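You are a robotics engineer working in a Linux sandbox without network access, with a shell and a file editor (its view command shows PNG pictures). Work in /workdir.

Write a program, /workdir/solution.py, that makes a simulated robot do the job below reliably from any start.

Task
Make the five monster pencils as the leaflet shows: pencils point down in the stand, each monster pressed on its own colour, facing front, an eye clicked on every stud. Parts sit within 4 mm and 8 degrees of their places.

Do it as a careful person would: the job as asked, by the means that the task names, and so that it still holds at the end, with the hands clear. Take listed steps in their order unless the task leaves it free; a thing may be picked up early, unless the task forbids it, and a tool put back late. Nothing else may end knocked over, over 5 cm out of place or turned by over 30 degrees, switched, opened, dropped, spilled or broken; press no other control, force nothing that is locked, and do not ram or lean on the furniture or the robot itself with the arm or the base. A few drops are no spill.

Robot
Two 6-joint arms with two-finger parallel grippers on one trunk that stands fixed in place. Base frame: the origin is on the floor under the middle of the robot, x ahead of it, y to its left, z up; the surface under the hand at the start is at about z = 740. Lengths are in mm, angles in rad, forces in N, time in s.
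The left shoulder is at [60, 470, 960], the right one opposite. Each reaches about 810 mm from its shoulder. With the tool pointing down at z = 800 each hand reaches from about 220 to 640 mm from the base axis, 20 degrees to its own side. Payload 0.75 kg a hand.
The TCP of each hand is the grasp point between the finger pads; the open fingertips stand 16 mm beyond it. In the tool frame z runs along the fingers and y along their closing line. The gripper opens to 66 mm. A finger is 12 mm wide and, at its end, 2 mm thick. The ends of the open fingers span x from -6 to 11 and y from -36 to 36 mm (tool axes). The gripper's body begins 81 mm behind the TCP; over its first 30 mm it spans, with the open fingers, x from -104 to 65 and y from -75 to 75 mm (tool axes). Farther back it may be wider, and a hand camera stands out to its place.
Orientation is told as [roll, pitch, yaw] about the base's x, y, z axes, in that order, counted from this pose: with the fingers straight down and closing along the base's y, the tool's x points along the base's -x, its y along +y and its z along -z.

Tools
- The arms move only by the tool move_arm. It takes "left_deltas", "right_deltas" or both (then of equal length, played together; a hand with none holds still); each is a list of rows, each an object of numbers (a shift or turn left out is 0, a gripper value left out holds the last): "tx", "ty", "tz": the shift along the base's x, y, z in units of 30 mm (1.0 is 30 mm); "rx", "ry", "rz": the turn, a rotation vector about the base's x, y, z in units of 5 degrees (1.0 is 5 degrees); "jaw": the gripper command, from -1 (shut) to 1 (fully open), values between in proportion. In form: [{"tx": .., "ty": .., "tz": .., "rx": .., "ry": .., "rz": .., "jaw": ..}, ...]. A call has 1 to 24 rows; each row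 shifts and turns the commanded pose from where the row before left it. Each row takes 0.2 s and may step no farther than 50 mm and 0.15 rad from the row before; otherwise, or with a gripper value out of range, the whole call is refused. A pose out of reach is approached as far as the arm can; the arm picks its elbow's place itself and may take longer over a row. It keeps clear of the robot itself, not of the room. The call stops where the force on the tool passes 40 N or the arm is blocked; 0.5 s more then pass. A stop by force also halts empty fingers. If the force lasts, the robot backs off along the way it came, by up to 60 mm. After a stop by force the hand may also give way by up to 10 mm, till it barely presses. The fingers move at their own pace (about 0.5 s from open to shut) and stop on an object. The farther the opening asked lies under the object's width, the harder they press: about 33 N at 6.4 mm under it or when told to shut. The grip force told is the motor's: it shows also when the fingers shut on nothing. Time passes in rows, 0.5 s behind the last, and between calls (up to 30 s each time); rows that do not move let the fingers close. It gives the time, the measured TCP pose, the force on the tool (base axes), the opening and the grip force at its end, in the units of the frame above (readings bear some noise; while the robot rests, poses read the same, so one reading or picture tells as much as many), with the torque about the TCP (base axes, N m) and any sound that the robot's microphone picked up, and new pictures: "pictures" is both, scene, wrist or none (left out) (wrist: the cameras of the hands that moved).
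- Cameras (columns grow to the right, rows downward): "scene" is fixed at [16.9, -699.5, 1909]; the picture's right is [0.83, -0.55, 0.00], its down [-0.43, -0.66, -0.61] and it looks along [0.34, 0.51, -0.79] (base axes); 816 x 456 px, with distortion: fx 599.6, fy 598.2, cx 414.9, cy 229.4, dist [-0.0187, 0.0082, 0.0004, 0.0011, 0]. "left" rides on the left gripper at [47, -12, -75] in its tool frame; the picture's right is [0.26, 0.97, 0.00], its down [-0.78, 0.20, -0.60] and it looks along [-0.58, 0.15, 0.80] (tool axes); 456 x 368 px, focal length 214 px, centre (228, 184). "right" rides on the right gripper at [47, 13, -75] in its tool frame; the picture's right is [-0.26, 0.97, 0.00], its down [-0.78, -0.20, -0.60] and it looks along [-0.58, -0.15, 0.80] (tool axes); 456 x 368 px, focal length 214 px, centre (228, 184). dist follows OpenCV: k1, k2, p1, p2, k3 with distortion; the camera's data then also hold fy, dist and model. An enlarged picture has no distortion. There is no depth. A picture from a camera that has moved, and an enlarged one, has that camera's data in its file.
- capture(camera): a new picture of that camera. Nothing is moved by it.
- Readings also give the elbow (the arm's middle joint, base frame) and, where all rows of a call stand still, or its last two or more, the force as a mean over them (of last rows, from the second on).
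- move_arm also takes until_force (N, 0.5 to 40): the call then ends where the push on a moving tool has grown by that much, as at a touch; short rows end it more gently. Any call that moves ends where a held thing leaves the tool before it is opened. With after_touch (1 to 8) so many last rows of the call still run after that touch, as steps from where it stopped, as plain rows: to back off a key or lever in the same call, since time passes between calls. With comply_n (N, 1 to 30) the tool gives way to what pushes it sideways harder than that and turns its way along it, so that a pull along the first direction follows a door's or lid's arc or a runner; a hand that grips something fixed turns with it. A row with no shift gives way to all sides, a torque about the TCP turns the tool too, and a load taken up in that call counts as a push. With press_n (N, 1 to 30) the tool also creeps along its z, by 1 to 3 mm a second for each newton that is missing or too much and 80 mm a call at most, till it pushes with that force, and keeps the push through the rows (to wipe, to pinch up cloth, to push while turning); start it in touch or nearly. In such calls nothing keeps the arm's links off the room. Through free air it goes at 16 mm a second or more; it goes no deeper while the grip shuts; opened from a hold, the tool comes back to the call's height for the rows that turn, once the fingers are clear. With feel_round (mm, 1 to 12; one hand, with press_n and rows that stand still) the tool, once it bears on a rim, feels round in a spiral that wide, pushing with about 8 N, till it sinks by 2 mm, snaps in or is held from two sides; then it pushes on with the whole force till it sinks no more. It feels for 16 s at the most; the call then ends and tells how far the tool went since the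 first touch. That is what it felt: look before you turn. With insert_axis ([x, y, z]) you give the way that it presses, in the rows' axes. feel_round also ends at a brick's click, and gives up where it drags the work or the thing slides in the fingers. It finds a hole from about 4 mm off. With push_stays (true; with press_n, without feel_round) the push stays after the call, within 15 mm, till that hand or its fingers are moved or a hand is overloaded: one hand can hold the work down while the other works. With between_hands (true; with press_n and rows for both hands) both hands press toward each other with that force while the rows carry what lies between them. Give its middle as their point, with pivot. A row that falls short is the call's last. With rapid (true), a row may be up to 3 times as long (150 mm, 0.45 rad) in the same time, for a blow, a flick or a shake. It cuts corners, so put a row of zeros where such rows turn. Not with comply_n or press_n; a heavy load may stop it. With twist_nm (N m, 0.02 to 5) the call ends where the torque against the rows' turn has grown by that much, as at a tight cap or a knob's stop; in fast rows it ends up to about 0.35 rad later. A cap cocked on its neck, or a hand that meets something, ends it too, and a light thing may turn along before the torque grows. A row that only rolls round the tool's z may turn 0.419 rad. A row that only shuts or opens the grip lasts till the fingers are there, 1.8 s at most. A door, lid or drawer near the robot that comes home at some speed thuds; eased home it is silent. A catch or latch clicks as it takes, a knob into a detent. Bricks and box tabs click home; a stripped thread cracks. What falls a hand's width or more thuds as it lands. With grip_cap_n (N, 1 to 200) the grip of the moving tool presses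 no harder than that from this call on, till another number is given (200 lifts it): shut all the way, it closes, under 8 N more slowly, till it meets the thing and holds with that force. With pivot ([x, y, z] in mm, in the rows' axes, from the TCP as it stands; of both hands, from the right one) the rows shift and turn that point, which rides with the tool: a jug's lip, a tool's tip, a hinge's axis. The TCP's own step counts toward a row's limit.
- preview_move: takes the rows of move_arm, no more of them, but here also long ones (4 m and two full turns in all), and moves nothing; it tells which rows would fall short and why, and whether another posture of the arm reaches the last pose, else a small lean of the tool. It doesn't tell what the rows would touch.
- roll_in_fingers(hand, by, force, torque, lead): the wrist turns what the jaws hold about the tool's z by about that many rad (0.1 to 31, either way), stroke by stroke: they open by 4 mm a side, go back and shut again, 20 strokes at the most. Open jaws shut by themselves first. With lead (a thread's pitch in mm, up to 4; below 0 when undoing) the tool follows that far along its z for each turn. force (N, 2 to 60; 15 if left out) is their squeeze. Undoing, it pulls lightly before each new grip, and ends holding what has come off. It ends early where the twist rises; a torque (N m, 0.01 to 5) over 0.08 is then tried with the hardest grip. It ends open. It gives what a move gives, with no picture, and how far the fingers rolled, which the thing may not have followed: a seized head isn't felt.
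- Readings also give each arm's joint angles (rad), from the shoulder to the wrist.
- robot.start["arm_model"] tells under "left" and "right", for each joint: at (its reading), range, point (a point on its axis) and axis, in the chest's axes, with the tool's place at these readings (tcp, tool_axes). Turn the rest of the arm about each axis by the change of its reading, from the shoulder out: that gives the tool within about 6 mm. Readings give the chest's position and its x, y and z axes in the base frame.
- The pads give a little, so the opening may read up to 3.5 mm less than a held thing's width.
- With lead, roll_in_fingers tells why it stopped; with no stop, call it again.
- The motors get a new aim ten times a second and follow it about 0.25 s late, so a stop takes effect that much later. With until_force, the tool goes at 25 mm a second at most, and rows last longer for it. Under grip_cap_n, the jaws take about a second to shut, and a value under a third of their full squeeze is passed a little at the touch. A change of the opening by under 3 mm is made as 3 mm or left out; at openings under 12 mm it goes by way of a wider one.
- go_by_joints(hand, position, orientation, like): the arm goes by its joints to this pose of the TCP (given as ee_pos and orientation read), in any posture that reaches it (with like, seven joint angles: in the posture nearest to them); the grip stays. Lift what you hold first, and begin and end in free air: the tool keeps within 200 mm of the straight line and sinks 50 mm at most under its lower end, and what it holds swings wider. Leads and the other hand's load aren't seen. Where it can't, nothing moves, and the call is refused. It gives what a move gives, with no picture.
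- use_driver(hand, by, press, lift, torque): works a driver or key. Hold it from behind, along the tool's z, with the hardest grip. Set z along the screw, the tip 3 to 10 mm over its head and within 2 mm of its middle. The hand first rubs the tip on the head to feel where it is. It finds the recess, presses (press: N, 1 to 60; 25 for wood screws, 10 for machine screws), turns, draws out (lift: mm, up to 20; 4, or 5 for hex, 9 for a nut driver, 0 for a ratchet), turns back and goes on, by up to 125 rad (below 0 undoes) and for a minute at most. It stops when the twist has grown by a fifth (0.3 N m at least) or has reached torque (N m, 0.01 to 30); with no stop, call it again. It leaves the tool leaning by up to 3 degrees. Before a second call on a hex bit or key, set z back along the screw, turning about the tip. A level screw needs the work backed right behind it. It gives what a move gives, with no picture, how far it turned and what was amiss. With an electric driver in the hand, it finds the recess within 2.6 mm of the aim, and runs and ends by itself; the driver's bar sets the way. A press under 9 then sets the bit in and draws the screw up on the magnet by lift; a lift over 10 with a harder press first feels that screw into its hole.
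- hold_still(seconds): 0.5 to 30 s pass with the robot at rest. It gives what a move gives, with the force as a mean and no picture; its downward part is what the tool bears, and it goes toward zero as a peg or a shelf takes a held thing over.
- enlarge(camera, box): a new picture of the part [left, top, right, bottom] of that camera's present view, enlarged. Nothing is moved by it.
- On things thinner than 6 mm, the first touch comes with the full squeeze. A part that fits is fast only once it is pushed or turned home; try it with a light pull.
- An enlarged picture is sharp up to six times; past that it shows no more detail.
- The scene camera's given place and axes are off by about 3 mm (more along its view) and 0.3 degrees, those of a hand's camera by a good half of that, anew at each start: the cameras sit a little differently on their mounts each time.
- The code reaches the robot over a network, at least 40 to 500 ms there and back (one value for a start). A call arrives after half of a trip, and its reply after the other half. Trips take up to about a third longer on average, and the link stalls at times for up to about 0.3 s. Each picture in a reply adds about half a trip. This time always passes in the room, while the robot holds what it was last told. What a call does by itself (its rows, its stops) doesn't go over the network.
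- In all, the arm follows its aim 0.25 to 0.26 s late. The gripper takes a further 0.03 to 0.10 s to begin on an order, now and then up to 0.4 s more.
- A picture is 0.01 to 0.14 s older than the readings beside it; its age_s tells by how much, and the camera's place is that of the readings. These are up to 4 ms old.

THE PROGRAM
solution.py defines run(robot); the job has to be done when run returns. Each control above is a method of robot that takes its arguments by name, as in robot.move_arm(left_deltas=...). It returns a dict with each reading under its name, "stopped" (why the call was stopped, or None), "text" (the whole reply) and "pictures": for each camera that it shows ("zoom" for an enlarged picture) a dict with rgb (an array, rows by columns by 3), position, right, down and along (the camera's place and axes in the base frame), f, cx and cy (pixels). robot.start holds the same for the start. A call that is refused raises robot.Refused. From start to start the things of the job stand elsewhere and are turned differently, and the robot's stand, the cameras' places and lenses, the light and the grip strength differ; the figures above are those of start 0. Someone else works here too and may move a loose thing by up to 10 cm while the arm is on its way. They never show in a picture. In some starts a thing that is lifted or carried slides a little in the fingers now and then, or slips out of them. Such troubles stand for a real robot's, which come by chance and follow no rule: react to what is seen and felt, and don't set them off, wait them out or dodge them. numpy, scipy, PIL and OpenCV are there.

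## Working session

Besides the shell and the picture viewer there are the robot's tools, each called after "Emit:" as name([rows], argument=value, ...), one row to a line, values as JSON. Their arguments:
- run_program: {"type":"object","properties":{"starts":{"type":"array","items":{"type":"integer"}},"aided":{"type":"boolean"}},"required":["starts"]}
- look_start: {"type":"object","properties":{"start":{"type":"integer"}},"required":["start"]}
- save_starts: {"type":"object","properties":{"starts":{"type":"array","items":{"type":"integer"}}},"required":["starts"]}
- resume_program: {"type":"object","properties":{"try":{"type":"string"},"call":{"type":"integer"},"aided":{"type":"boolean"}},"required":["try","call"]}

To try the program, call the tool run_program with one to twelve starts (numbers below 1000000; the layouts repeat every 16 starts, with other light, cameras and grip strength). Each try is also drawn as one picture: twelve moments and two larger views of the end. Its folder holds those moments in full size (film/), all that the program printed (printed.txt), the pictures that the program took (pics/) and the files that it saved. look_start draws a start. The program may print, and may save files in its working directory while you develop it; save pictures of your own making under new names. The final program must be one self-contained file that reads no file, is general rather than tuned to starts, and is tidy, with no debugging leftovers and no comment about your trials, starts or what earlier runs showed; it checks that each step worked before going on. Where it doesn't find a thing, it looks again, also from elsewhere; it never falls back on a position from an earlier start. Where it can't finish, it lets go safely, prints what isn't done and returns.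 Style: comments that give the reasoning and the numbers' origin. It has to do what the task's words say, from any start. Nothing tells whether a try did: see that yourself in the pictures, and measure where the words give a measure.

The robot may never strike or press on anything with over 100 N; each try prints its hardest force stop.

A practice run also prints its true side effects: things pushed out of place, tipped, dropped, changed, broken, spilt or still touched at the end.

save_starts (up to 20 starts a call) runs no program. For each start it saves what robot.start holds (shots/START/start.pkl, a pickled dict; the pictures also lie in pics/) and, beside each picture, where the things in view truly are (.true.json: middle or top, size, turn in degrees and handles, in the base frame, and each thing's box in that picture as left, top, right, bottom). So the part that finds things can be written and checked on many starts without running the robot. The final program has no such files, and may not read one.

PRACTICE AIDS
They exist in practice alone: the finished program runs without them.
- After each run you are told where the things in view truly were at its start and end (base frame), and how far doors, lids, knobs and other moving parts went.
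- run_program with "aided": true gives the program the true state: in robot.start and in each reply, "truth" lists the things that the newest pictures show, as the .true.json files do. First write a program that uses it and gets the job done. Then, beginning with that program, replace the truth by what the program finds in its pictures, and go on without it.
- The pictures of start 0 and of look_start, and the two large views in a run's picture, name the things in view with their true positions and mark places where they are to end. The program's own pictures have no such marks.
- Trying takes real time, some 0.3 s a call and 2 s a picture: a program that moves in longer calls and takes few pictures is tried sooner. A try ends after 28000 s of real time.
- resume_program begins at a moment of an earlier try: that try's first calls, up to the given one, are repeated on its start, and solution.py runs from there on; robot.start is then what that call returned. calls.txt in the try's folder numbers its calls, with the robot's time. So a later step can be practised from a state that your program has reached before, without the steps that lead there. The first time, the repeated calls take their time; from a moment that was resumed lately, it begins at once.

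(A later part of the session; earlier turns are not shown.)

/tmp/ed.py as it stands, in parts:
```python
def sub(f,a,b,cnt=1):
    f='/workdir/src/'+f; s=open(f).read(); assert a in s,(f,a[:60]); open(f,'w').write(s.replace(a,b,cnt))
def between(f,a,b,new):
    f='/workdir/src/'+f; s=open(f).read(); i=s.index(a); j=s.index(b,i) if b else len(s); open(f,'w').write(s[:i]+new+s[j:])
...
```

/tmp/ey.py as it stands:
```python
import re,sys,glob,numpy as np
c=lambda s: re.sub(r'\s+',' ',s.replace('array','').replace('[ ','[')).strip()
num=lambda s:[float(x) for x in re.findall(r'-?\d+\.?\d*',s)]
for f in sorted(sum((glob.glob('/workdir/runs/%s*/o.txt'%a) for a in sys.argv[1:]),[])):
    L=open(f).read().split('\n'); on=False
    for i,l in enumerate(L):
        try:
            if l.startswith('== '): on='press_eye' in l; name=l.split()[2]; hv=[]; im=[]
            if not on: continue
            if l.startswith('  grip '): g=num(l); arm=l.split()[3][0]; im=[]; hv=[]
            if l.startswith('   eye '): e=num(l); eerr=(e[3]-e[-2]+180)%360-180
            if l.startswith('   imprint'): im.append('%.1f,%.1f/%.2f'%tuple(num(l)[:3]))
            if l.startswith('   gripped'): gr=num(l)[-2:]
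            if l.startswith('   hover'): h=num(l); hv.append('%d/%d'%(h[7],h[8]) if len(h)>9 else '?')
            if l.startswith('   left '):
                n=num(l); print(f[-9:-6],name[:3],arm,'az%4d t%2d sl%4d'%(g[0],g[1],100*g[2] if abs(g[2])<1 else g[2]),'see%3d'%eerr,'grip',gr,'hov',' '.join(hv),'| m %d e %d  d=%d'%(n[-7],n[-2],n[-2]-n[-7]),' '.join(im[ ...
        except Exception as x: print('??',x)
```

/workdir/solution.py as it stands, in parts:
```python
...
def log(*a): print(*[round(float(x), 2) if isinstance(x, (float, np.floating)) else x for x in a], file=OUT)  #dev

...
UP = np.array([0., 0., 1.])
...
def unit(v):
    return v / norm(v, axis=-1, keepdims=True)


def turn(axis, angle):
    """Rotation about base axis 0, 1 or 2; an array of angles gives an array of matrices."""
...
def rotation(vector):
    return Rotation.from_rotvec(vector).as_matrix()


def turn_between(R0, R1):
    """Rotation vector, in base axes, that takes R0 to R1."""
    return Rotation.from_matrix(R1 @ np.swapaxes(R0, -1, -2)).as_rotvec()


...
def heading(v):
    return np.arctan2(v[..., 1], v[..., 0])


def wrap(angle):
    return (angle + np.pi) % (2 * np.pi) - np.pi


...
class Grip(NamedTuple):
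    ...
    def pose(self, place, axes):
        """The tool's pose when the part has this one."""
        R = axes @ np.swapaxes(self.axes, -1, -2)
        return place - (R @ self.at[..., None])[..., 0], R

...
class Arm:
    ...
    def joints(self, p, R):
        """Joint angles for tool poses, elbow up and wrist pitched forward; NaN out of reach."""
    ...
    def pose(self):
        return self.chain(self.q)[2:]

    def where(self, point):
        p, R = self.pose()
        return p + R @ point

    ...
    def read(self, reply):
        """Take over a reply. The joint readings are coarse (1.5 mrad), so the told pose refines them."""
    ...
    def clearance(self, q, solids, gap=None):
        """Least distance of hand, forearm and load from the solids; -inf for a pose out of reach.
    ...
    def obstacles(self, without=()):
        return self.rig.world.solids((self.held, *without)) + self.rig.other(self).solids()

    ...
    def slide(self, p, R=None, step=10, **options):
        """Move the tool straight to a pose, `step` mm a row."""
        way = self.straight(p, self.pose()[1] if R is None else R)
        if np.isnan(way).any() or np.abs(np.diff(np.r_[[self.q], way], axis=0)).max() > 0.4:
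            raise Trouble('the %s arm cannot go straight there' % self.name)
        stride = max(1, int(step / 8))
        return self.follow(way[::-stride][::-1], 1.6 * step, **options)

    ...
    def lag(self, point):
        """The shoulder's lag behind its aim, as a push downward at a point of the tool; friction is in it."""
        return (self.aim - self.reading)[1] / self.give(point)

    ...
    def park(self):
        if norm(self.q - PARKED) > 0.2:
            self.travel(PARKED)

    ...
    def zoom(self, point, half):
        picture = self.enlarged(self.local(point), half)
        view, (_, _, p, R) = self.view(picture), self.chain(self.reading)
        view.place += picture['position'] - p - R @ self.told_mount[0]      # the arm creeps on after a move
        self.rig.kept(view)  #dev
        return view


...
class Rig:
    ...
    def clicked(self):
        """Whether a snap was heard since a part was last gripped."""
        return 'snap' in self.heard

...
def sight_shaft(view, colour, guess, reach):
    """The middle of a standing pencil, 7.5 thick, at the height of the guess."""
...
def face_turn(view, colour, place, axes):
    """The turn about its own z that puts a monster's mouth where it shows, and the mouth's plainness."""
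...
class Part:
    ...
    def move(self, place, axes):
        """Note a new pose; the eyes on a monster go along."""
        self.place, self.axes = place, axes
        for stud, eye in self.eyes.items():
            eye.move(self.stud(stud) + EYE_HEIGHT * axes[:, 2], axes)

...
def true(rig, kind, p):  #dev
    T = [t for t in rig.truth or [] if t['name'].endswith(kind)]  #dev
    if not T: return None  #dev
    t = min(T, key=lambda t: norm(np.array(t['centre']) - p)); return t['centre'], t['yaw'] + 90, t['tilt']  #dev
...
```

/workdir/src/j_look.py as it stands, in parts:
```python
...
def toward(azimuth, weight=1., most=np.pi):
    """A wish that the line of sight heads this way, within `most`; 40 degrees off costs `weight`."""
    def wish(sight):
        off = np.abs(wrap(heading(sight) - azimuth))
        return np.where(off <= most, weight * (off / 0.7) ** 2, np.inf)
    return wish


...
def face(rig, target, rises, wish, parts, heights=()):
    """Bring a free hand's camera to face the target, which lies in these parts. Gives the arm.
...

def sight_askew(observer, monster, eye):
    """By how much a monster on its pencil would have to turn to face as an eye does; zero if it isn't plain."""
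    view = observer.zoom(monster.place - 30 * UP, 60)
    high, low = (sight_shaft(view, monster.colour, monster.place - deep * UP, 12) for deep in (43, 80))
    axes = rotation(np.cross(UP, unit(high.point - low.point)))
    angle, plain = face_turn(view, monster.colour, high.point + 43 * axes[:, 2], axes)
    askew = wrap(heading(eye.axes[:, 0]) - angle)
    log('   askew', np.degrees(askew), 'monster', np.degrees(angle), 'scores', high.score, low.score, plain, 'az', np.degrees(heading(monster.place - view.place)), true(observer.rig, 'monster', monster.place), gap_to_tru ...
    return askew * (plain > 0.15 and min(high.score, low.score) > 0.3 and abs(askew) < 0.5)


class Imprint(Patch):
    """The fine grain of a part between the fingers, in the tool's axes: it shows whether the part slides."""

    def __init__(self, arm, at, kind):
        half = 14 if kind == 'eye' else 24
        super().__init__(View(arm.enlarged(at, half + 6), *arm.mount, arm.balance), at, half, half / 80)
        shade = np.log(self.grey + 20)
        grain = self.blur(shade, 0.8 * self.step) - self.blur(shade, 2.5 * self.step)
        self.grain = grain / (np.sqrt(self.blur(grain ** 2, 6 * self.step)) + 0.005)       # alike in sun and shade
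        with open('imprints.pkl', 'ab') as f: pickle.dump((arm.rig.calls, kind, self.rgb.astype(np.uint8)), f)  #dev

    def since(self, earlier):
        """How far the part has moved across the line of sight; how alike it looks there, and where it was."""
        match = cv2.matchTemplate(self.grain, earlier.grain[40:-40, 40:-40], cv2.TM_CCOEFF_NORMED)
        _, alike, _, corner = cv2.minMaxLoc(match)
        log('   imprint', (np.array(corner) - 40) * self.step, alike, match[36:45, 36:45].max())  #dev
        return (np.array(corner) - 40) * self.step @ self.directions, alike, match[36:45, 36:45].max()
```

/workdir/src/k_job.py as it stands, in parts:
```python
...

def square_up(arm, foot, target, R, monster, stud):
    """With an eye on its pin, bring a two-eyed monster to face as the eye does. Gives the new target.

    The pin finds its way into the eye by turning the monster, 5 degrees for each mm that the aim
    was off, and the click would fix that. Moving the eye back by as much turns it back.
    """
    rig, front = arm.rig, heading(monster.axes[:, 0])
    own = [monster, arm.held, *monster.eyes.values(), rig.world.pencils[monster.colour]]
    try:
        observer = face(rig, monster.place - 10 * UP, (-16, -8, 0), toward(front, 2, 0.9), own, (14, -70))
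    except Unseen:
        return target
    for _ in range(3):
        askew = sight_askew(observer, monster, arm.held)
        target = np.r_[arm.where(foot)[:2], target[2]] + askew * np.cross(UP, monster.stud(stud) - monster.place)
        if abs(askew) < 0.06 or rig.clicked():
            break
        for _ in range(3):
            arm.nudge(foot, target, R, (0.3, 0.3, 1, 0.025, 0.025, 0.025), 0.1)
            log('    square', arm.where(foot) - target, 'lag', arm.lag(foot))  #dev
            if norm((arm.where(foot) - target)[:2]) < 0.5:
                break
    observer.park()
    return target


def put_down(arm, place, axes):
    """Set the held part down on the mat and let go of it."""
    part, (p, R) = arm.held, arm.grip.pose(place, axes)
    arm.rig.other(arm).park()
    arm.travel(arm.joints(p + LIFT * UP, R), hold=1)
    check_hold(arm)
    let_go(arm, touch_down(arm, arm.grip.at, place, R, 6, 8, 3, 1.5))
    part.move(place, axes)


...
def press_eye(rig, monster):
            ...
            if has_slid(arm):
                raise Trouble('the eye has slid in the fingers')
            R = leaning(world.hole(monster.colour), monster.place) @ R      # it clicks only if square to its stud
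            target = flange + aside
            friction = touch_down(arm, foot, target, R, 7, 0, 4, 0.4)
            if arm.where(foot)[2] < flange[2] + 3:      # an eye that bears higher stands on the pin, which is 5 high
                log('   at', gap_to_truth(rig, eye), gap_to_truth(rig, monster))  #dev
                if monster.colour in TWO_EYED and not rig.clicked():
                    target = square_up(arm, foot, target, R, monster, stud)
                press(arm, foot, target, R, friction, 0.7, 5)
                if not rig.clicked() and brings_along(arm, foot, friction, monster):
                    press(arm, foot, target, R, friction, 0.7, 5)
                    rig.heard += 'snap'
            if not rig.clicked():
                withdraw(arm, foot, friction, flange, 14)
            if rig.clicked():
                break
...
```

```bash
cd /workdir && grep -nE "gripped|lifted|hover|imprint|TROUBLE" runs/044_start230/o.txt | grep -B5 "TROUBLE" | cut -c1-200; python3 /tmp/blk.py 044_ | cut -c1-200 | head -50
```

```text
540:   imprint [ 0.  -1.2] 0.43 0.43
542:   gripped purple monster 30.7 [-0.8 -0.4 -0.5] [-0.8 -0.3 -0.4] ('T', array([-3.8,  0.8, -1.8]), 0, 2)
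549:   lifted [-0.7  2.5 47.4] ('T', array([-3.5,  1.3, -1.4]), 1, 2)
556:   hover [ 2.1 -4.3  0.6] [0. 0. 0.] ('T', array([-4.9, -0.5, -1.2]), 4, 1) ([476.0, 184.0, 842.0], -29.0, 2)
557:   imprint [1.5 0.3] 0.5 0.36
558:TROUBLE the purple monster has slid in the fingers 598
--
887:   imprint [-0.6 -0.6] 0.85 0.85
889:   gripped blue monster 38.4 [ 0.5 -0.7  0.1] [-0.1 -1.2 -0.3] ('T', array([-1.7,  3.3, -1.7]), 1, 0)
898:   lifted [ 3.9  0.6 59. ] ('T', array([-1.7,  3. , -1.7]), 1, 1)
905:   hover [-9.6  2.3  1.4] [0. 0. 0.] ('T', array([-4.1,  2.1,  0.8]), 7, 4) ([470.0, 54.0, 842.0], 0.0, 4)
906:   imprint [2.1 3.9] 0.51 0.16
907:TROUBLE the blue monster has slid in the fingers 962
--
968:   lifted [ 0.2  0.3 50.2] ('T', array([-3.9,  0.7, -0.9]), 2, 4)
975:   hover [-9.8  1.8  1.8] [0. 0. 0.] ('T', array([-3.8,  1.3, -2.2]), 1, 4) ([470.0, 55.0, 842.0], 0.0, 4)
976:   imprint [0. 0.] 0.89 0.89
1013:   hover [-9.3  3.4  1.7] [ 1.6  0.5 -0. ] ('T', array([-3.5,  2.7,  0.5]), 7, 4) ([471.0, 55.0, 842.0], 0.0, 4)
1014:   imprint [-4.5 -4.5] 0.24 0.11
1015:TROUBLE the blue monster has slid in the fingers 1070
--
1252:   imprint [ 0.3 -0.7] 0.77 0.77
1254:   gripped white eye 17.5 [-0.  -0.  -0.7] [-0.5  0.5 -1. ] ('T', array([-1.9,  0. , -1.5]), -1, 0)
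1255:   lifted [ 0.4 -0.1 45.1] ('T', array([-2.5, -0.1, -1.4]), -1, 1)
1261:   hover 0 [0. 0. 0.] ('T', array([-4. ,  1.9, -0.4]), -26, 1) ('T', array([-5.5, -0.1, -1.2]), 0, 4)
1262:   imprint [-3.7 -1. ] 0.21 0.07
1263:TROUBLE the eye has slid in the fingers 1322
--
1481:   imprint [ 0.2 -0.9] 0.81 0.67
1483:   gripped white eye 17.5 [ 0.5  0.2 -0.5] [-0.2  0.6 -0.9] ('T', array([-1.6, -0.2, -1.8]), 1, 0)
1484:   lifted [-0.5  2.5 41.9] ('T', array([-1.1,  0.3, -1.8]), 1, 1)
1490:   hover 1 [0. 0. 0.] ('T', array([-3.2,  1.1,  1.1]), -22, 1) ('T', array([-5.1,  2.1, -0.7]), 0, 2)
1491:   imprint [-2.8  1.6] 0.31 0.05
1492:TROUBLE the eye has slid in the fingers 1561
230 green left az 0.0 tilt 34.0
      CLICK pen [-4.5, -5.2] aside [0.0, 0.0] yaw/tilt [0.0, 2.0] -1.0/g18 -0.5/g16 off [-0.6, 0.8] at [-1.1, 0.6] z -10.8
230 purple left az -96.0 tilt 34.0
       TROUBLE the purple monster has slid in the fingers 598
230 purple left az -84.0 tilt 34.0
      BLOCK pen [1.9, -3.8] aside [0.0, 0.0] yaw/tilt [1.0, 3.0] -0.9/g23 -2.1/g24 off [-1.9, 0.3] at [0.8, 0.7] z -1.7
      CLICK pen [0.2, -6.5] aside [-1.5, -0.9] yaw/tilt [1.0, 2.0] +0.2/g23 +1.9/g26 off [1.6, 1.0] at [0.1, 0.4] z -9.4
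230 orange left az -96.0 tilt 34.0
      BLOCK pen [-2.5, -3.3] aside [0.0, 0.0] yaw/tilt [2.0, 1.0] -1.4/g21 -3.0/g24 off [-0.6, 2.7] at [-0.6, -0.6] z -0.8
      CLICK pen [-6.0, 0.1] aside [0.2, 1.7] yaw/tilt [3.0, 1.0] -0.1/g20 -0.3/g24 off [0.0, 0.3] at [-1.6, 1.3] z -9.2
230 blue right az 78.0 tilt 52.0
       TROUBLE the blue monster has slid in the fingers 962
230 blue right az 84.0 tilt 52.0
      BLOCK pen [-9.8, 1.8] aside [0.0, 0.0] yaw/tilt [1.0, 4.0] +1.2/g17 -0.0/g20 off [0.9, -1.1] at [0.5, 0.2] z -0.3
       TROUBLE the blue monster has slid in the fingers 1070
230 blue right az 72.0 tilt 46.0
      CLICK pen [-9.3, 3.4] aside [0.0, 0.0] yaw/tilt [1.0, 2.0] +0.6/g16 -0.1/g12 off [0.2, -0.5] at [0.1, -1.0] z -10.2
230 red right az 78.0 tilt 40.0
      CLICK pen [-3.4, -7.2] aside [0.0, 0.0] yaw/tilt [2.0, 1.0] +0.9/g19 +0.7/g23 off [-0.4, -0.7] at [0.5, 0.4] z -12.7
239 green left az 0.0 tilt 34.0
      BLOCK pen [-3.0, 0.6] aside [0.0, 0.0] yaw/tilt [0.0, 4.0] +0.3/g17 -0.5/g15 off [0.5, 0.7] at [-0.2, 0.2] z -1.0
      BLOCK pen [-2.8, 0.6] aside [-1.7, -0.0] yaw/tilt [-1.0, 5.0] -0.0/g17 +0.2/g15 off [-0.1, -0.2] at [-0.3, 0.1] z -1.1
      BLOCK pen [-3.2, -4.3] aside [1.7, 0.0] yaw/tilt [-1.0, 6.0] -0.3/g16 +0.0/g15 off [-0.4, -0.1] at [0.2, -0.6] z -1.7
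      BLOCK pen [-1.8, -4.3] aside [-0.0, 1.7] yaw/tilt [0.0, 6.0] +0.1/g16 -0.1/g15 off [0.2, 0.1] at [1.3, -1.7] z -1.9
      BLOCK pen [-0.7, -5.6] aside [0.0, -1.7] yaw/tilt [0.0, 6.0] +0.5/g15 +0.1/g14 off [0.5, -0.0] at [1.8, 0.6] z -1.2
      BLOCK pen [-1.2, -7.0] aside [0.0, 0.0] yaw/tilt [-1.0, 6.0] +0.1/g18 -0.3/g17 off [0.2, 0.4] at [-1.0, -0.3] z -0.9
       TROUBLE the green monster does not click onto its pencil 650
239 green left az -6.0 tilt 34.0
      CLICK pen [-1.2, -8.7] aside [0.0, 0.0] yaw/tilt [-2.0, 4.0] +0.9/g17 +0.8/g15 off [0.9, -0.2] at [0.4, -0.2] z -12.2
       TROUBLE the thing at [437. 190. 928.] is not as expected 848
239 purple left az -90.0 tilt 40.0
      CLICK pen [6.7, 1.0] aside [0.0, 0.0] yaw/tilt [-1.0, 0.0] +1.3/g13 +1.1/g12 off [1.0, -0.8] at [0.3, 0.6] z -11.4
239 orange right az 84.0 tilt 60.0
      CLICK pen [-4.4, 6.0] aside [0.0, 0.0] yaw/tilt [2.0, 1.0] +1.8/g18 -0.9/g21 off [1.5, -2.0] at [1.0, -0.4] z -9.8
239 blue right az 84.0 tilt 46.0
      BLOCK pen [4.8, -0.0] aside [0.0, 0.0] yaw/tilt [1.0, 1.0] +1.2/g21 +0.3/g24 off [-0.7, -1.1] at [-0.7, 0.5] z -1.7
      CLICK pen [6.2, -1.7] aside [-0.2, -1.7] yaw/tilt [2.0, 1.0] -0.2/g20 -0.8/g23 off [0.8, 0.2] at [-0.6, 0.2] z -10.0
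239 red right az 90.0 tilt 40.0
      BLOCK pen [-4.2, 4.1] aside [0.0, 0.0] yaw/tilt [1.0, 2.0] -0.2/g22 -1.7/g25 off [-1.6, 0.6] at [0.5, 0.2] z -0.2
      BLOCK pen [-5.5, 4.3] aside [-0.0, -1.7] yaw/tilt [1.0, 2.0] +0.4/g22 -0.1/g25 off [-0.4, -0.3] at [-0.2, 0.1] z -0.6
      BLOCK pen [-6.7, 5.6] aside [0.0, 1.7] yaw/tilt [1.0, 2.0] -0.1/g22 +0.1/g25 off [0.3, 0.1] at [-0.3, -0.2] z -0.5
      CLICK pen [-8.0, 4.7] aside [-1.7, 0.0] yaw/tilt [1.0, 2.0] -0.4/g23 -0.6/g25 off [-0.3, 0.5] at [-0.1, 0.3] z -10.8
```

```bash
cd /workdir && grep -h "^    turn" runs/04[0-4]*/o.txt | cut -c1-120 | head -30; python3 /tmp/ey.py 040 043 044 | awk '{for(i=1;i<=NF;i++) if($i ~ /^d=/) print $2,$i}' | grep -v red | sort | uniq -c | sort -k2,2 -k1,1nr | awk '{printf "%s:%s x%s  ", $2,$3,$1} END {print ""}'; cat dev/fake.py | head -120
```

```text
    turn [ 0.2 -0.  -0.2] [0.3 0.1 0. ] [-8.5 14.2 -0.2]
    turn [-0.5  1.  -0.1] [ 0.  -0.3  0.3] [10.6  7.1  0. ]
    turn [0.1 0.  0.3] [0.4 0.1 0. ] [  8.7 -10.2   1.7]
    turn [0.8 1.1 0.2] [-0.   0.2  0.1] [-14.    7.1   0.2]
    turn [-0.4  0.9 -0.4] [-0.2 -0.4  0.4] [ -8.6 -12.4   0.9]
    turn [0.8 1.7 0.7] [ 0.  -0.1 -0.2] [-13.4   7.8   0.6]
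    turn [-0.  -1.  -0.1] [ 0.2 -0.2  0.2] [12.7  6.3  1. ]
    turn [-0.1 -0.8  0.9] [-0.2 -0.   0.5] [ 7.  -8.4 -2. ]
    turn [ 0.9 -1.6 -0.3] [0.4 0.1 0.5] [ 6.1 -8.6 -1.2]
    turn [-0.1 -0.6 -0.9] [-0.3 -0.1 -0.3] [-4.3  9.9  0.5]
    turn [-0.4 -0.4  2.5] [ 0.3 -0.3 -0.2] [-5.9 -9.5 -0.7]
    turn [-0.4 -1.2 -0.1] [0.3 0.3 0.1] [-9.7  3.   0.3]
    turn [ 0.1  0.2 -0. ] [ 0.1  0.1 -0.1] [-8.9  4.3  0. ]
    turn [-0.5  1.1 -0.4] [-0.2  0.1 -0.4] [-9.1 -8.4  0.1]
    turn [-0.4 -0.  -0.2] [-0.2 -0.   0.1] [8.8 7.  0.4]
    turn [-0.9  0.3 -0. ] [-0.1  0.4 -0.5] [-6.3 -2.3  2.7]
    turn [0.9 0.8 0.1] [ 0.2  0.1 -0.1] [-10.2  -4.7  -0.7]
    turn [-0.   0.1 -0.1] [-0.1 -0.   0.2] [-11.6   7.   -0.4]
    turn [-0.3  1.   0.6] [ 0.2  0.3 -0.3] [-14.1 -10.    0.8]
    turn [0.1 1.6 2. ] [ 0.2  0.3 -0.2] [-13.4  -9.3  -0.9]
    turn [-0.9  1.1  0.1] [ 0.1  0.  -0.2] [-10.5  -8.   -0.3]
    turn [ 0.3 -0.1 -0.1] [ 0.1 -0.2  0.3] [9.2 7.7 0.1]
    turn [0.1 0.9 0. ] [-0.2  0.3 -0. ] [10.1 -5.2  1.2]
    turn [-0.7 -0.  -0.2] [ 0.1  0.1 -0. ] [11.2 -7.1 -0.8]
    turn [ 1.7 -0.5 -0.2] [-0.8 -1.1  0.5] [ -9.  -14.9   0.3]
    turn [ 1.4 -0.3 -0.2] [-0.1  0.5  5.1] [-11.3  -7.5  -1.5]
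blu:d=-1 x3  blu:d=0 x3  blu:d=-4 x2  blu:d=-3 x1  blu:d=-6 x1  gre:d=-1 x3  gre:d=0 x2  gre:d=1 x2  gre:d=-2 x1  gre:d=2 x1  gre:d=3 x1  ora:d=-2 x4  ora:d=-5 x3  ora:d=0 x3  ora:d=-1 x2  ora:d=2 x2  ora:d=-14 x1  ora:d=-9 x1  ora:d=13 x1  ora:d=3 x1  ora:d=5 x1  ora:d=6 x1  pur:d=-1 x3  pur:d=2 x3  pur:d=5 x3  pur:d=-2 x2  pur:d=0 x2  pur:d=4 x2  pur:d=-3 x1  pur:d=-5 x1  pur:d=-6 x1  pur:d=-8 x1  pur:d=1 x1  
"""kinematic smoke test without vision: python3 dev/fake.py layout"""
import sys,os
exec(open('/workdir/dev/off.py').read()); os.chdir('/tmp'); OUT=open('/tmp/fake%s.txt'%sys.argv[1],'w',buffering=1)
n=int(sys.argv[1]); d=np.r_[SHIFT[n%16],0]
class Fake:
    class Refused(Exception): pass
    def __init__(s):
        s.start=pickle.load(open(f'/workdir/shots/{n%16}/start.pkl','rb')); s.t=0; s.pics=0; s.gap={'left':66,'right':66}; s.q={}
    def move_arm(s,**k):
        r={'stopped':None,'text':''}
        for a in rig.arms:
            q=s.q.setdefault(a.name,a.reading.copy()); rows=k.get(a.name+'_deltas',[]); assert len(rows)<=24
            p,R=a.chain(q)[2:]
            for row in rows:
                t=30*np.array([row.get(x,0) for x in('tx','ty','tz')]); w=np.radians(5)*np.array([row.get(x,0) for x in('rx','ry','rz')]); assert norm(t)<50 and norm(w)<0.15,(t,w)
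                p=p+t; R=rotation(w)@R; s.t+=.2
                for _ in range(3):
                    _,_,p0,R0=a.chain(q); q=q+np.linalg.solve(a.jacobian(q),np.r_[p-p0,turn_between(R0,R)])
                if 'jaw' in row:
                    g=(row['jaw']+1)*33
                    if g<1:
                        part=min(rig.world.parts(),key=lambda P:norm(P.place-p)); g={'pencil':6,'monster':38,'eye':17.3}[part.kind]
                    s.gap[a.name]=g
            s.q[a.name]=q; x=s.__dict__.setdefault('x'+a.name,q+SAG); x=np.clip(x,q+SAG-PLAY/2,q+SAG+PLAY/2); s.__dict__['x'+a.name]=x
            _,_,p,R=a.chain(x)
            r.update({a.name+'_joint angles':np.insert(x,2,0),a.name+'_ee_pos':p,a.name+'_orientation':Rotation.from_matrix(R@DOWNWARD).as_euler('xyz'),a.name+'_finger_gap':s.gap[a.name],a.name+'_force':[0,0,0]})
            if a.held and rows and a.held.place[2]>900:
                z=(p+R@a.grip.at)[2]
                if z<{'monster':931,'eye':963,'pencil':0}[a.held.kind] and norm((p[:2]-rig.world.holes[:,:2]),axis=1).min()<30: r['text']='heard: snap'
        s.t+=.7; r['time']=s.t; return r
robot=Fake(); rig=Rig(robot,World()); _log=log; log=lambda *a: None if a[0]=="    >>" else _log(*a)
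class DV:
    def __init__(s,a): p,R=a.pose(); s.place=p+R@a.mount[0]; robot.pics+=1
def zoom(a,point,half):
    at,l=a.pixel(a.local(point))
    if (at<0).any() or (at>a.lens[2]).any(): raise Trouble('camera does not face')
    m=np.minimum(at,a.lens[2]-at).min()/l
    if m<14: log('MARGIN',m)
    return DV(a)
Arm.zoom=zoom; Arm.picture=lambda a:None; Arm.view=lambda a,p:DV(a); Rig.kept=lambda s,v:v
S=lambda v,g:Sighting(v.place,g,1.); sight_foot=lambda v,m:S(v,m.place+SOCKET*UP)
sight_seated=lambda v,m,k,r:S(v,m.eyes[k].place); sight_ball=sight_pupil=lambda v,g,r:S(v,g); sight_stud=sight_top=sight_shaft=lambda v,c,g,r:S(v,g); sight_crown=lambda v,m,g,r,t=0:(S(v,g),0.)
seen=set()
def face_turn(v,c,p,a):
    m=rig.world.monsters[c]; e=0
    if not m.bare_studs() and c not in seen: seen.add(c); e=rng.choice([-.17,.17])
    return heading(m.axes[:,0])+e,1.
inspect_pencil=lambda *a:None; checkpoint=lambda *a:None
def inspect_eye(rig,e): face(rig,e.place,(-75,-67,-59),from_above,[e]).zoom(e.place,36); e.known=True; e.move(e.place,turn(2,heading(e.axes[:,0])))
class Mosaic:
    def __init__(s,v,c,*a): s.c=c; s.at=np.zeros((1,1,2))
    ring=blur=lambda *a:1; grey=0
    def best(s,x): return s.c,1
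def survey_again(*a): pass
class Imprint:
    def __init__(s,a,at,k): s.centre=at; s.view=DV(a)
    def since(s,e): return np.zeros(3),1.,1.
w=rig.world; w.surveyed=True; w.holes=np.array([[525,20+66*k,805.] for k in (2,1,0,-1,-2)])+d
old=ck('023_start7','pencils').world; w.fixtures=[f+np.r_[d-[-100,0,0],np.zeros(13)] for f in old.fixtures[:1]]
for c in COLOURS:
    w.pencils[c].move(np.array([507.,TP[c],767])+d,lying(old.pencils[c].axes[:,2] if 0 else np.array([1.,0,0]))); w.monsters[c].move(np.array([*TM[c][:2],792.])+d,turn(2,np.radians(TM[c][2]+90))); w.pegs[c]=w.monsters[c].place
    p=w.pencils[c]; w.fixtures+=[solid(p.place+p.axes@[11,0,al],(8,22,7),0,p.axes) for al in(-42,48)]+[solid(w.pegs[c]-20*UP,(0,0,20),4)]
rng=np.random.default_rng(n)
for i,xy in enumerate([(432,-120),(432,-172),(432,-223),(432,-276),(377,-145),(377,-199),(377,-250),(377,-302)]): w.eyes.append(Part('eye','white',np.r_[xy,758.7]+d,turn(2,rng.uniform(-3,3) if i==n%8 else 0.)))
rig.time=0
for a in rig.arms: a.aim=a.reading-SAG; robot.q[a.name]=a.aim.copy()
t=time.time(); work(rig); print(n,'calls',rig.calls,'sim',round(robot.t),'pics',robot.pics,'cpu',round(time.time()-t),'undone',len(undone(w)))
```

```bash
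cd /workdir && cp -r src /tmp/src_044 && python3 - <<'E'
exec(open('/workdir/dev/ed.py').read())
between('k_job.py','def square_up(','def put_down(','''def square_up(arm, foot, R, monster):
    """With an eye on its pin, turn it to face as its two-eyed monster now does. Gives the tool's axes.

    A pin 11 off the middle finds its way into the eye by turning the monster, 5 degrees for each
    mm that the aim was off, and the click would fix the eye askew by that much.
    """
    rig, own = arm.rig, [monster, *monster.eyes.values(), arm.rig.world.pencils[monster.colour]]
    wish = toward(heading(monster.axes[:, 0]), 2, 0.9)
    try:
        observer = face(rig, monster.place - 10 * UP, (-16, -8, 0), wish, own + [arm.held], (14, -70))
    except Unseen:
        return R
    turned = sight_turned(observer, monster)
    observer.park()
    swing, place = turn(2, 0.85 * turned), arm.where(foot)      # the look is good to 2 degrees, so not all the way
    p = place - swing @ R @ foot
    if abs(turned) < 0.075 or rig.clicked() or arm.clearance(arm.joints(p, swing @ R), arm.obstacles(own))[0] < 0:
        return R
    arm.slide(p, swing @ R, step=4, hold=1)
    log('    square', arm.where(foot) - place, np.degrees(turn_between(swing @ R, arm.pose()[1])), 'lag', arm.lag(foot), true(rig, 'monster', monster.place))  #dev
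    monster.move(monster.place, swing @ monster.axes)
    return swing @ R


''')
between('j_look.py','def sight_askew(','class Imprint(','''def sight_turned(observer, monster):
    """By how much a monster on its pencil has turned since its last look; zero if that isn't plain."""
    view = observer.zoom(monster.place - 30 * UP, 60)
    high, low = (sight_shaft(view, monster.colour, monster.place - deep * UP, 12) for deep in (43, 80))
    axes = rotation(np.cross(UP, unit(high.point - low.point)))
    angle, plain = face_turn(view, monster.colour, high.point + 43 * axes[:, 2], axes)
    turned = wrap(angle - heading(monster.axes[:, 0]))
    log('   turned', np.degrees(turned), 'monster', np.degrees(angle), 'scores', high.score, low.score, plain, true(observer.rig, 'monster', monster.place))  #dev
    return turned * (plain > 0.15 and min(high.score, low.score) > 0.3 and abs(turned) < 0.35)


''')
sub('l_run.py',"target = square_up(arm, foot, target, R, monster, stud)","R = square_up(arm, foot, R, monster)") if 'target = square_up' in open('/workdir/src/l_run.py').read() else sub('k_job.py',"target = square_up(arm, foot, target, R, monster, stud)","R = square_up(arm, foot, R, monster)")
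E
grep -n "square_up\|sight_turned\|sight_askew" src/*.py | cut -c1-160; sed -n '/^def square_up/,/^def put_down/p' src/k_job.py | head -8; sed -n '/^def sight_turned/,/^class Imprint/p' src/j_look.py | tail -6; python3 build.py final && wc solution.py && python3 -m pyflakes solution.py
```

```text
src/j_look.py:262:def sight_turned(observer, monster):
src/k_job.py:192:def square_up(arm, foot, R, monster):
src/k_job.py:204:    turned = sight_turned(observer, monster)
src/k_job.py:424:                    R = square_up(arm, foot, R, monster)
def square_up(arm, foot, R, monster):
    """With an eye on its pin, turn it to face as its two-eyed monster now does. Gives the tool's axes.

    A pin 11 off the middle finds its way into the eye by turning the monster, 5 degrees for each
    mm that the aim was off, and the click would fix the eye askew by that much.
    """
    rig, own = arm.rig, [monster, *monster.eyes.values(), arm.rig.world.pencils[monster.colour]]
    wish = toward(heading(monster.axes[:, 0]), 2, 0.9)
    turned = wrap(angle - heading(monster.axes[:, 0]))
    log('   turned', np.degrees(turned), 'monster', np.degrees(angle), 'scores', high.score, low.score, plain, true(observer.rig, 'monster', monster.place))  #dev
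    return turned * (plain > 0.15 and min(high.score, low.score) > 0.3 and abs(turned) < 0.35)


class Imprint(Patch):
  2320  15457 115475 solution.py
python3.13: No module named pyflakes
```

```bash
cd /workdir && cat src/c_cal.py src/d_see.py src/e_find.py | grep -v '#dev$' | cut -c1-170
```

```text
# ---------------------------------------------------------------- calibration

# The hands lie some degrees from where they are read, because each joint's zero is off. The
# offsets, and each camera's seat on its hand, follow from marks that many pictures share.
# One sigma for each: six joints (the wrist's are the worst), the seat's shift and its turn.
DOUBTS = np.r_[np.radians([1, 1, 1, 2.5, 2.5, 2.5]), [2.5] * 3, np.radians([0.2] * 3)]


def landmarks(view):
    """SIFT marks of a picture, as rays in the camera's axes; the dark fingers are left out."""
    grey = cv2.resize(cv2.cvtColor(view.rgb, cv2.COLOR_RGB2GRAY), None, fx=2, fy=2, interpolation=cv2.INTER_CUBIC)
    smooth = cv2.medianBlur(grey, 9)
    bright = (cv2.erode(smooth, np.ones((7, 7))) > 0.35 * np.percentile(smooth, 75)).astype(np.uint8)
    marks, words = cv2.SIFT_create(1500, contrastThreshold=0.02).detectAndCompute(grey, bright)
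    if len(marks) < 2:
        return np.zeros((0, 3)), np.zeros((0, 128), np.float32)
    pixels = (np.array([m.pt for m in marks]) + 0.25) / 2
    return view.rays(pixels) @ view.axes, np.sqrt(words / (words.sum(1, keepdims=True) + 1e-6))


def shared_marks(views):
    """For each sighting of a mark that three pictures or more show: its picture, mark and ray."""
    rays, words = zip(*map(landmarks, views))
    first = np.cumsum([0] + [len(r) for r in rays])
    links = []
    for i, j in itertools.combinations(range(len(views)), 2):
        if min(len(rays[i]), len(rays[j])) < 12:
            continue
        likeness = words[i] @ words[j].T
        best, second = -np.partition(-likeness, 1, axis=1)[:, :2].T
        a = np.flatnonzero(1 - best < 0.62 * (1 - second))      # Lowe's ratio of 0.79, squared
        b = likeness[a].argmax(1)
        plane = unit(np.cross(views[j].place - views[i].place, rays[i][a] @ views[i].axes.T))
        near = np.abs((plane * (rays[j][b] @ views[j].axes.T)).sum(1)) < 0.17
        a, b = a[near], b[near]
        if len(a) < 12:
            continue
        flat = [r[:, :2] / r[:, 2:] for r in (rays[i][a], rays[j][b])]
        fits = cv2.findEssentialMat(*flat, np.eye(3), cv2.RANSAC, 0.999, 0.8 / views[i].f)[1]
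        if fits is not None and fits.sum() >= 12:
            links.append(np.c_[first[i] + a, first[j] + b][fits[:, 0] > 0])
    if not links:
        raise Trouble('the pictures share no marks')
    links = np.concatenate(links)
    graph = coo_matrix((np.ones(len(links)), links.T), (first[-1],) * 2)
    mark = connected_components(graph, directed=False)[1]
    picture = np.repeat(np.arange(len(views)), np.diff(first))
    sightings = np.bincount(mark)
    pictures = np.bincount(np.unique(np.c_[mark, picture], axis=0)[:, 0])
    keep = ((pictures >= 3) & (sightings <= 1.3 * pictures))[mark]
    return picture[keep], np.unique(mark[keep], return_inverse=True)[1], np.concatenate(rays)[keep]


def crossing(places, rays, weights=1., group=None):
    """The point nearest to all rays; with `group`, one point for each group of them."""
    across = (np.eye(3) - rays[:, :, None] * rays[:, None]) * np.reshape(weights, (-1, 1, 1))
    terms = np.concatenate([across, across @ places[:, :, None]], 2).reshape(len(rays), 12)
    index = np.zeros(len(rays), int) if group is None else group
    sums = np.stack([np.bincount(index, column) for column in terms.T], 1).reshape(-1, 3, 4)
    points = np.linalg.solve(sums[..., :3] + 1e-12 * np.eye(3), sums[..., 3:])[..., 0]
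    return points[0] if group is None else points


def calibrate(rig, shots):
    """Fit joint offsets and camera seats to (arm, reading, picture) shots. Gives the marks that fit well."""
    picture, mark, seen = shared_marks([arm.view(shot, reading) for arm, reading, shot in shots])

    def seat(arm, x):
        x = x.reshape(2, 12)[rig.arms.index(arm)] * DOUBTS
        return x[:6], (arm.told_mount[0] + x[6:9], rotation(x[9:]) @ arm.told_mount[1])

    def cameras(x):
        places, axes = [], []
        for arm, reading, _ in shots:
            offset, mount = seat(arm, x)
            _, _, p, R = arm.chain(reading + offset)
            places.append(p + R @ mount[0])
            axes.append(R @ mount[1])
        return np.array(places), np.array(axes)

    def misses(x, weights):
        """How far, in pixels, each ray passes its mark; how far away that is; and the marks."""
        places, axes = (a[picture] for a in cameras(x))
        rays = (axes @ seen[..., None])[..., 0]
        marks = crossing(places, rays, weights, mark)
        to_mark = marks[mark] - places
        return 214 * (unit(to_mark) - rays), norm(to_mark, axis=1), marks

    x, weights = np.zeros(24), np.ones(len(mark))
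    for scale in np.r_[np.geomspace(12, 0.5, 12), [0.5] * 6]:     # wrong matches fade out gradually
        miss, far, marks = misses(x, weights)
        trust = 1 / (1 + (norm(miss, axis=1) / scale) ** 2) ** 2 + 1e-6
        weights = trust * (400 / np.maximum(far, 100)) ** 2
        miss = misses(x, weights)[0]
        root = np.sqrt(trust)[:, None] / (2 * scale)
        J = np.stack([((misses(x + step, weights)[0] - miss) * root).ravel() for step in 1e-3 * np.eye(24)], 1) / 1e-3
        x -= np.linalg.solve(J.T @ J + np.eye(24), J.T @ (miss * root).ravel() + x)
    doubt = np.sqrt(np.diag(np.linalg.inv(J.T @ J + np.eye(24)))).reshape(2, 12) * DOUBTS
    if (trust > 0.25).sum() < 500 or doubt[:, :6].max() > np.radians(0.4):
        raise Trouble('the pictures do not settle where the hands are')
    for arm in rig.arms:
        arm.offset, arm.mount = seat(arm, x)
    return marks[np.bincount(mark, trust > 0.25) >= 4]


# ---------------------------------------------------------------- what pictures show

# The leaflet's order, from the robot's left, with each colour's hue, the hue's spread (degrees)
# and its least saturation. Orange needs much, as wood has its hue; blue some, as the wall has.
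COLOURS = {'green': (95, 40, 0.3), 'purple': (280, 30, 0.25), 'orange': (24, 9, 0.6),
           'blue': (220, 18, 0.38), 'red': (358, 13, 0.4)}


class Sheet:
    """Pictures resampled on a square grid of points, `step` apart along two unit directions."""

    def __init__(self, centre, directions, half, step):
        self.centre, self.directions, self.step = centre, np.array(directions), step
        self.at = self.offsets(*np.broadcast_to(half, 2))
        self.grid = centre + self.at @ self.directions

    def offsets(self, across, along=None):
        ticks = [np.arange(-n, n + 1) * self.step for n in (int(across / self.step), int((along or across) / self.step))]
        return np.stack(np.meshgrid(*ticks), -1)

    def show(self, rgb):
        self.rgb = rgb.astype(np.float32)
        self.hue, self.saturation, self.value = np.moveaxis(cv2.cvtColor(self.rgb, cv2.COLOR_RGB2HSV), -1, 0)
        self.grey = self.rgb.mean(2)

    def blur(self, image, sigma):
        return cv2.GaussianBlur(image.astype(np.float32), (0, 0), sigma / self.step)

    def hued(self, colour, wider=1.):
        hue, spread, _ = COLOURS[colour]
        return ramp(np.abs((self.hue - hue + 180) % 360 - 180), 1.5 * wider * spread, wider * spread) * (self.value > 12)

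    def tint(self, colour, wider=1.):
        least = COLOURS[colour][2]
        return self.hued(colour, wider) * ramp(self.saturation, least - 0.08, least + 0.08)

    def mean(self, image, where):
        """The mean of an image over a mask (made from `offsets`), laid round each grid point."""
        return cv2.filter2D(image.astype(np.float32), -1, where / where.sum(), borderType=cv2.BORDER_REPLICATE)

    def ring(self, image, inner, outer, squash=1.):
        r = norm(self.offsets(outer) / [1, squash], axis=2)
        return self.mean(image, (r >= inner) & (r <= outer))

    def all_round(self, radius, squash=1.):
        """The darkest of eight spots on a circle round each point."""
        at = self.offsets(1.5 * radius) / [1, squash]
        return np.min([self.mean(self.grey, norm(at - radius * way, axis=2) < 0.33 * radius)
                       for way in turn(2, np.arange(8) * np.pi / 4)[:, :2, 0]], 0)

    def dark_spot(self, radius, around, squash=1.):
        """How much darker a disc round each point is than all on a circle `around` it, as a share."""
        return 1 - (self.ring(self.grey, 0, radius, squash) + 3) / (self.all_round(around, squash) + 3)

    def rim(self, shade, mask, sigma, faint):
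        """Round each point: the share of a mask's outline across which the shade falls outward.

        A fall of `faint` for each mm counts half, and no stronger one counts more than whole.
        """
        slope, inward = (np.array(np.gradient(self.blur(image, sigma), self.step)) for image in (shade, mask))
        slope, inward = slope / (norm(slope, axis=0) + faint), inward / norm(inward, axis=0).sum()
        return sum(cv2.filter2D(a, -1, b) for a, b in zip(slope, inward))

    def best(self, score):
        """The grid point with the highest score, and that score."""
        i = np.unravel_index(np.argmax(score), score.shape)
        return self.grid[i], score[i]


class Mosaic(Sheet):
    """The median of some views on a plane, level unless told; sharp for what lies in that plane."""

    def __init__(self, views, centre, half, step, directions=np.eye(3)[:2]):
        super().__init__(centre, directions, half, step)
        self.layers, self.usable = [], []
        for view in views:      # a view flatter than 25 degrees is mostly hidden by other things
            steep = np.abs(unit(self.grid - view.place) @ np.cross(*directions)) > 0.42
            self.usable.append(steep & (view.sample(self.grid, view.open) > 0))
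            self.layers.append(np.where(self.usable[-1][..., None], view.sample(self.grid), np.uint8(255)))
        count, ranked = np.sum(self.usable, 0), np.sort(self.layers, axis=0)
        self.show(np.mean([np.take_along_axis(ranked, k[None, ..., None], 0)[0]
                           for k in (np.maximum(count - 1, 0) // 2, count // 2)], 0))
        self.seen = count >= min(2, len(views) // 3 + 1)

    def agreement(self):
        """How well the views' fine detail coincides."""
        detail = []
        for layer, usable in zip(self.layers, self.usable):
            shade = np.log(layer + np.float32(20))
            inner = cv2.erode(usable.astype(np.uint8), np.ones((int(20 / self.step),) * 2))
            detail.append((shade - self.blur(shade, 4)) * inner[..., None])
        return (np.sum(detail, 0) ** 2).sum() - np.square(detail).sum()


def cylinder(radius, low, high, axes=np.eye(3)):
    """Points round both rims of a cylinder along the z of `axes`."""
    rim = radius * turn(2, np.arange(24) * np.pi / 12)[:, :, 0]
    return np.r_[rim + low * UP, rim + high * UP] @ axes.T


class Patch(Sheet):
    """One view round a point, upright and square to the line of sight."""

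    def __init__(self, view, centre, half, step=0.2):
        self.sight = unit(centre - view.place)
        right = unit(np.cross(self.sight, UP))
        super().__init__(centre, [right, np.cross(right, self.sight)], half, step)
        self.view, self.open = view, view.sample(self.grid, view.open) > 0
        self.show(view.sample(self.grid))

    def outline(self, size, *bodies):
        """A mask, `size` to each side, of how convex bodies (as points round the origin) show here."""
        mask = np.zeros(self.offsets(size).shape[:2], np.uint8)
        for body in bodies:
            nearer = 1 / (1 + body @ self.sight / norm(self.centre - self.view.place))
            corners = (nearer[:, None] * body @ self.directions.T / self.step + len(mask) // 2) * 16
            cv2.fillConvexPoly(mask, cv2.convexHull(corners.round().astype(np.int32)), 1, shift=4)
        return mask

    def disc(self, radius):
        return (norm(self.offsets(13 if radius > 5 else 5), axis=2) < radius).astype(np.uint8)

    def contrast(self, feature, mask, rim):
        """Round each point: the feature just within the mask's edge, less that just outside it."""
        depth = [cv2.distanceTransform(m, cv2.DIST_L2, 5) * self.step for m in (mask, 1 - mask)]
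        inside, outside = (self.mean(feature, (d > 0) & (d < rim)) for d in depth)
        return inside - outside

    def seen_from(self, score, offset):
        """A score for a thing at this offset from a point, as a score for that point."""
        nearer = 1 / (1 + offset @ self.sight / norm(self.centre - self.view.place))
        shift = nearer * self.directions @ offset / self.step
        return cv2.warpAffine(score, np.c_[np.eye(2), -shift], score.shape[::-1])

    def shown_at(self, image, points):
        """An image of this patch, read where the points (a 2D array of them) show."""
        sight = points - self.view.place
        on_patch = self.view.place + sight * (norm(self.centre - self.view.place) / (sight @ self.sight))[..., None]
        at = (on_patch - self.centre) @ self.directions.T / self.step + len(image) // 2
        return cv2.remap(image, at.astype(np.float32), None, cv2.INTER_LINEAR)

    def peak(self, score, reach):
        """The middle of the score's highest peak within reach of the centre, as a sighting."""
        score = np.where(norm(self.at, axis=2) <= reach, score, 0)
        top, height = self.best(score)
        weight = np.maximum(score - 0.85 * height, 0) * (norm(self.grid - top, axis=2) < 2) + 1e-12
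        return Sighting(self.view.place, np.tensordot(weight / weight.sum(), self.grid), height)


class Sighting(NamedTuple):
    """A line of sight from a camera through a point, and how plain the thing there was."""
    camera: np.ndarray
    point: np.ndarray
    score: float

    def nearest(self, point):
        ray = unit(self.point - self.camera)
        return self.camera + ray * (ray @ (point - self.camera))

    def at_height(self, z):
        return self.camera + (self.point - self.camera) * (z - self.camera[2]) / (self.point[2] - self.camera[2])


def meeting(sightings, guess=None):
    """Where lines of sight meet, and by how much they miss; a guess settles what they leave open."""
    places = np.array([s.camera for s in sightings])
    rays = unit(np.array([s.point for s in sightings]) - places)
    if guess is None:
        point = crossing(places, rays)
    else:
        point = crossing(np.r_[places, [guess] * 3], np.r_[rays, np.eye(3)], [1.] * len(rays) + [1e-3] * 3)
    return point, norm(np.cross(point - places, rays), axis=1).max()


# ---------------------------------------------------------------- finding things from above

# Sizes, measured in the pictures. Heights are over the mat, which lies 9 over the table's 740.
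MAT = 749.
PENCIL_LENGTH, PENCIL_HEIGHT = 175., 18.
STAND_HEIGHT, STAND_HALF, HOLE_PITCH, HOLE_DEPTH = 56., np.array([35., 170.]), 66., 50.
WOOD = np.array([0.3, 0., -0.3])        # bare wood's red, green and blue, less its grey, as shares
PEG_HEIGHT = 43.                        # of the middle of a monster on its peg
EYE_HEIGHT, PUPIL = 9.7, np.array([-9.2, 0., 5.1])      # the ball's middle; the pupil from there


def find_holes(top):
    """The stand's five holes, left to right, and its plainness, in a mosaic of its top.

    That is an oblong of wood, lighter than the mat and the table, with dark holes along its middle.
    """
    shade = np.log(top.rgb[..., 0] + 20)
    wood = ramp(top.rgb[..., 0] / (top.rgb[..., 2] + 1), 1.05, 1.15) * top.seen
    spots = ramp(top.dark_spot(5, 14), 0, 0.3)
    found, pitches = [], np.arange(2, -3, -1) * HOLE_PITCH
    for angle in np.radians(np.arange(-45, 45.1, 0.5)):
        at = top.offsets(184) @ turn(2, angle)[:2, :2]
        oblong = ramp((np.abs(at) - STAND_HALF).max(2), 1, -1)
        holes = np.hypot(at[..., :1], at[..., 1:] - pitches).min(2) < 4
        middle, score = top.best(top.rim(shade, oblong, 2, 0.01) * top.mean(wood, oblong) * (0.2 + 0.8 * top.mean(spots, holes)))
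        found.append((middle + np.outer(pitches, turn(2, angle)[:, 1]), score))
    return max(found, key=lambda f: f[1])


def find_monster(mosaic, colour):
    """Middle and plainness of a round blob of the colour; cloths and the leaflet are too wide."""
    tint = mosaic.tint(colour) * mosaic.seen
    return mosaic.best(mosaic.ring(tint, 0, 20) - mosaic.ring(tint, 34, 46))


def find_line(sheet, colour, angles):
    """Rough middle, direction and plainness of a pencil in a sheet's plane, at one of these degrees."""
    paint = sheet.hued(colour) * np.maximum(sheet.saturation - COLOURS[colour][2] / 2, 0) * sheet.seen
    at, found = sheet.offsets(80), []
    for angle in np.radians(angles):    # a strip 7 wide, not more: the rack's rails have 14
        along, across = np.abs(np.moveaxis(at @ turn(2, angle)[:2, :2], -1, 0))
        sides = (across > 5.5) & (across < 8.5)
        strip = sheet.mean(paint, (along < 76) & (across < 3)) - 1.3 * sheet.mean(paint, (along < 76) & sides)
        found.append((*sheet.best(strip), angle))
    middle, score, angle = max(found, key=lambda f: f[1])
    way, side = turn(2, angle)[:2, :2].T @ sheet.directions
    if score < 0.02:
        return middle, way, 0.
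    paint = paint * np.maximum(paint - sheet.ring(paint, 7, 12), 0)
    for _ in range(3):      # the line through the painted points near it
        along, across = (sheet.grid - middle) @ way, (sheet.grid - middle) @ side
        near = (np.abs(along) < 80) & (np.abs(across) < 7)
        slope, shift = np.polyfit(along[near], across[near], 1, w=np.sqrt(paint[near] + 1e-9))
        middle, way, side = middle + shift * side, unit(way + slope * side), unit(side - slope * way)
    return middle, way, score


def find_pencil(sheet, colour):
    """Middle, direction from point to end, and plainness of a lying pencil."""
    middle, way, score = find_line(sheet, colour, np.arange(0, 180, 2.))
    if not score:
        return middle, way, score
    # Of its ends, one is blunt and one a cone of bare wood, 18 long: try that either way round.
    along, across = (sheet.grid - middle) @ way, np.abs((sheet.grid - middle) @ np.cross(UP, way))
    near = (across < 5) & (np.abs(np.abs(along) - 86) < 24) & sheet.seen
    slices, which = np.unique(2 * np.round(along[near] / 2), return_inverse=True)
    chroma = sheet.rgb[near] / (sheet.grey[near, None] + 10)
    chroma = np.stack([np.bincount(which, c - chroma.mean(1)) for c in chroma.T], 1) / np.bincount(which)[:, None]
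    fits = []
    for shift, sign in itertools.product(np.arange(-20, 20.1, 0.5), (1, -1)):
        from_point = sign * (slices - shift) + PENCIL_LENGTH / 2
        rest = chroma - np.outer(np.interp(from_point, [3, 17, 21], [0, 0.5, 0]), WOOD)
        model = np.c_[np.ones(len(slices)), np.interp(from_point, [17, 21, 172, 177], [0, 1, 1, 0])]
        fits.append((((model @ np.linalg.lstsq(model, rest, rcond=None)[0] - rest) ** 2).sum(), shift, sign))
    _, shift, sign = min(fits)
    return middle + shift * way, sign * way, score


def find_eyes(mosaic, allowed, count):
    """So many pupils, the plainest first, with their plainness: black dots on a light, unpainted ground.

    A white ball counts as a faint pupil, for an eye that has tipped hides its own.
    """
    ground = (ramp(mosaic.ring(mosaic.saturation, 6, 16), 0.25, 0.15) * (mosaic.ring(mosaic.seen, 0, 8) > 0.99)
              * ramp(mosaic.all_round(7) / np.median(mosaic.grey), 0.5, 0.7))
    round_edge = mosaic.rim(np.log(mosaic.grey + 20), norm(mosaic.offsets(14), axis=2) < EYE_RADIUS, 1, 0.01)
    white = ramp(mosaic.ring(mosaic.saturation, 0, 8), 0.15, 0.08) * ramp(mosaic.ring(mosaic.grey, 0, 8) / np.median(mosaic.grey), 0.8, 1)
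    ball = ramp(round_edge * white, 0.4, 0.8) * (mosaic.ring(mosaic.seen, 0, 12) > 0.99)
    score, found = np.maximum(mosaic.dark_spot(2.2, 7) * ground, 0.26 * ball) * allowed, []
    for _ in range(count):
        found.append(mosaic.best(score))
        score[norm(mosaic.grid - found[-1][0], axis=2) < 16] = 0
    return found


def find_leaflet(marks):
    """The leaflet as a solid: the plane that holds most marks over the table, with a wide rim."""
    marks = marks[(marks[:, 2] > MAT + 40) & (norm(marks[:, :2], axis=1) < 1000)]
    trios = marks[np.random.default_rng(0).integers(len(marks), size=(300, 3))]
    normals = unit(np.cross(trios[:, 1] - trios[:, 0], trios[:, 2] - trios[:, 0]) + 1e-9)
    on_plane = np.abs(marks @ normals.T - (normals * trios[:, 0]).sum(1)) < 4
    marks = marks[on_plane[:, on_plane.sum(0).argmax()]]
    normal = np.linalg.svd(marks - marks.mean(0), full_matrices=False)[2][2]
    across = unit(np.cross(UP, normal))
    axes = np.stack([normal, across, np.cross(normal, across)], 1)
    low, high = np.percentile(marks @ axes, [1, 99], axis=0)
    return solid(axes @ (low + high) / 2 - 40 * axes[:, 2], (high - low) / 2 + [0, 50, 70], 0, axes)
```

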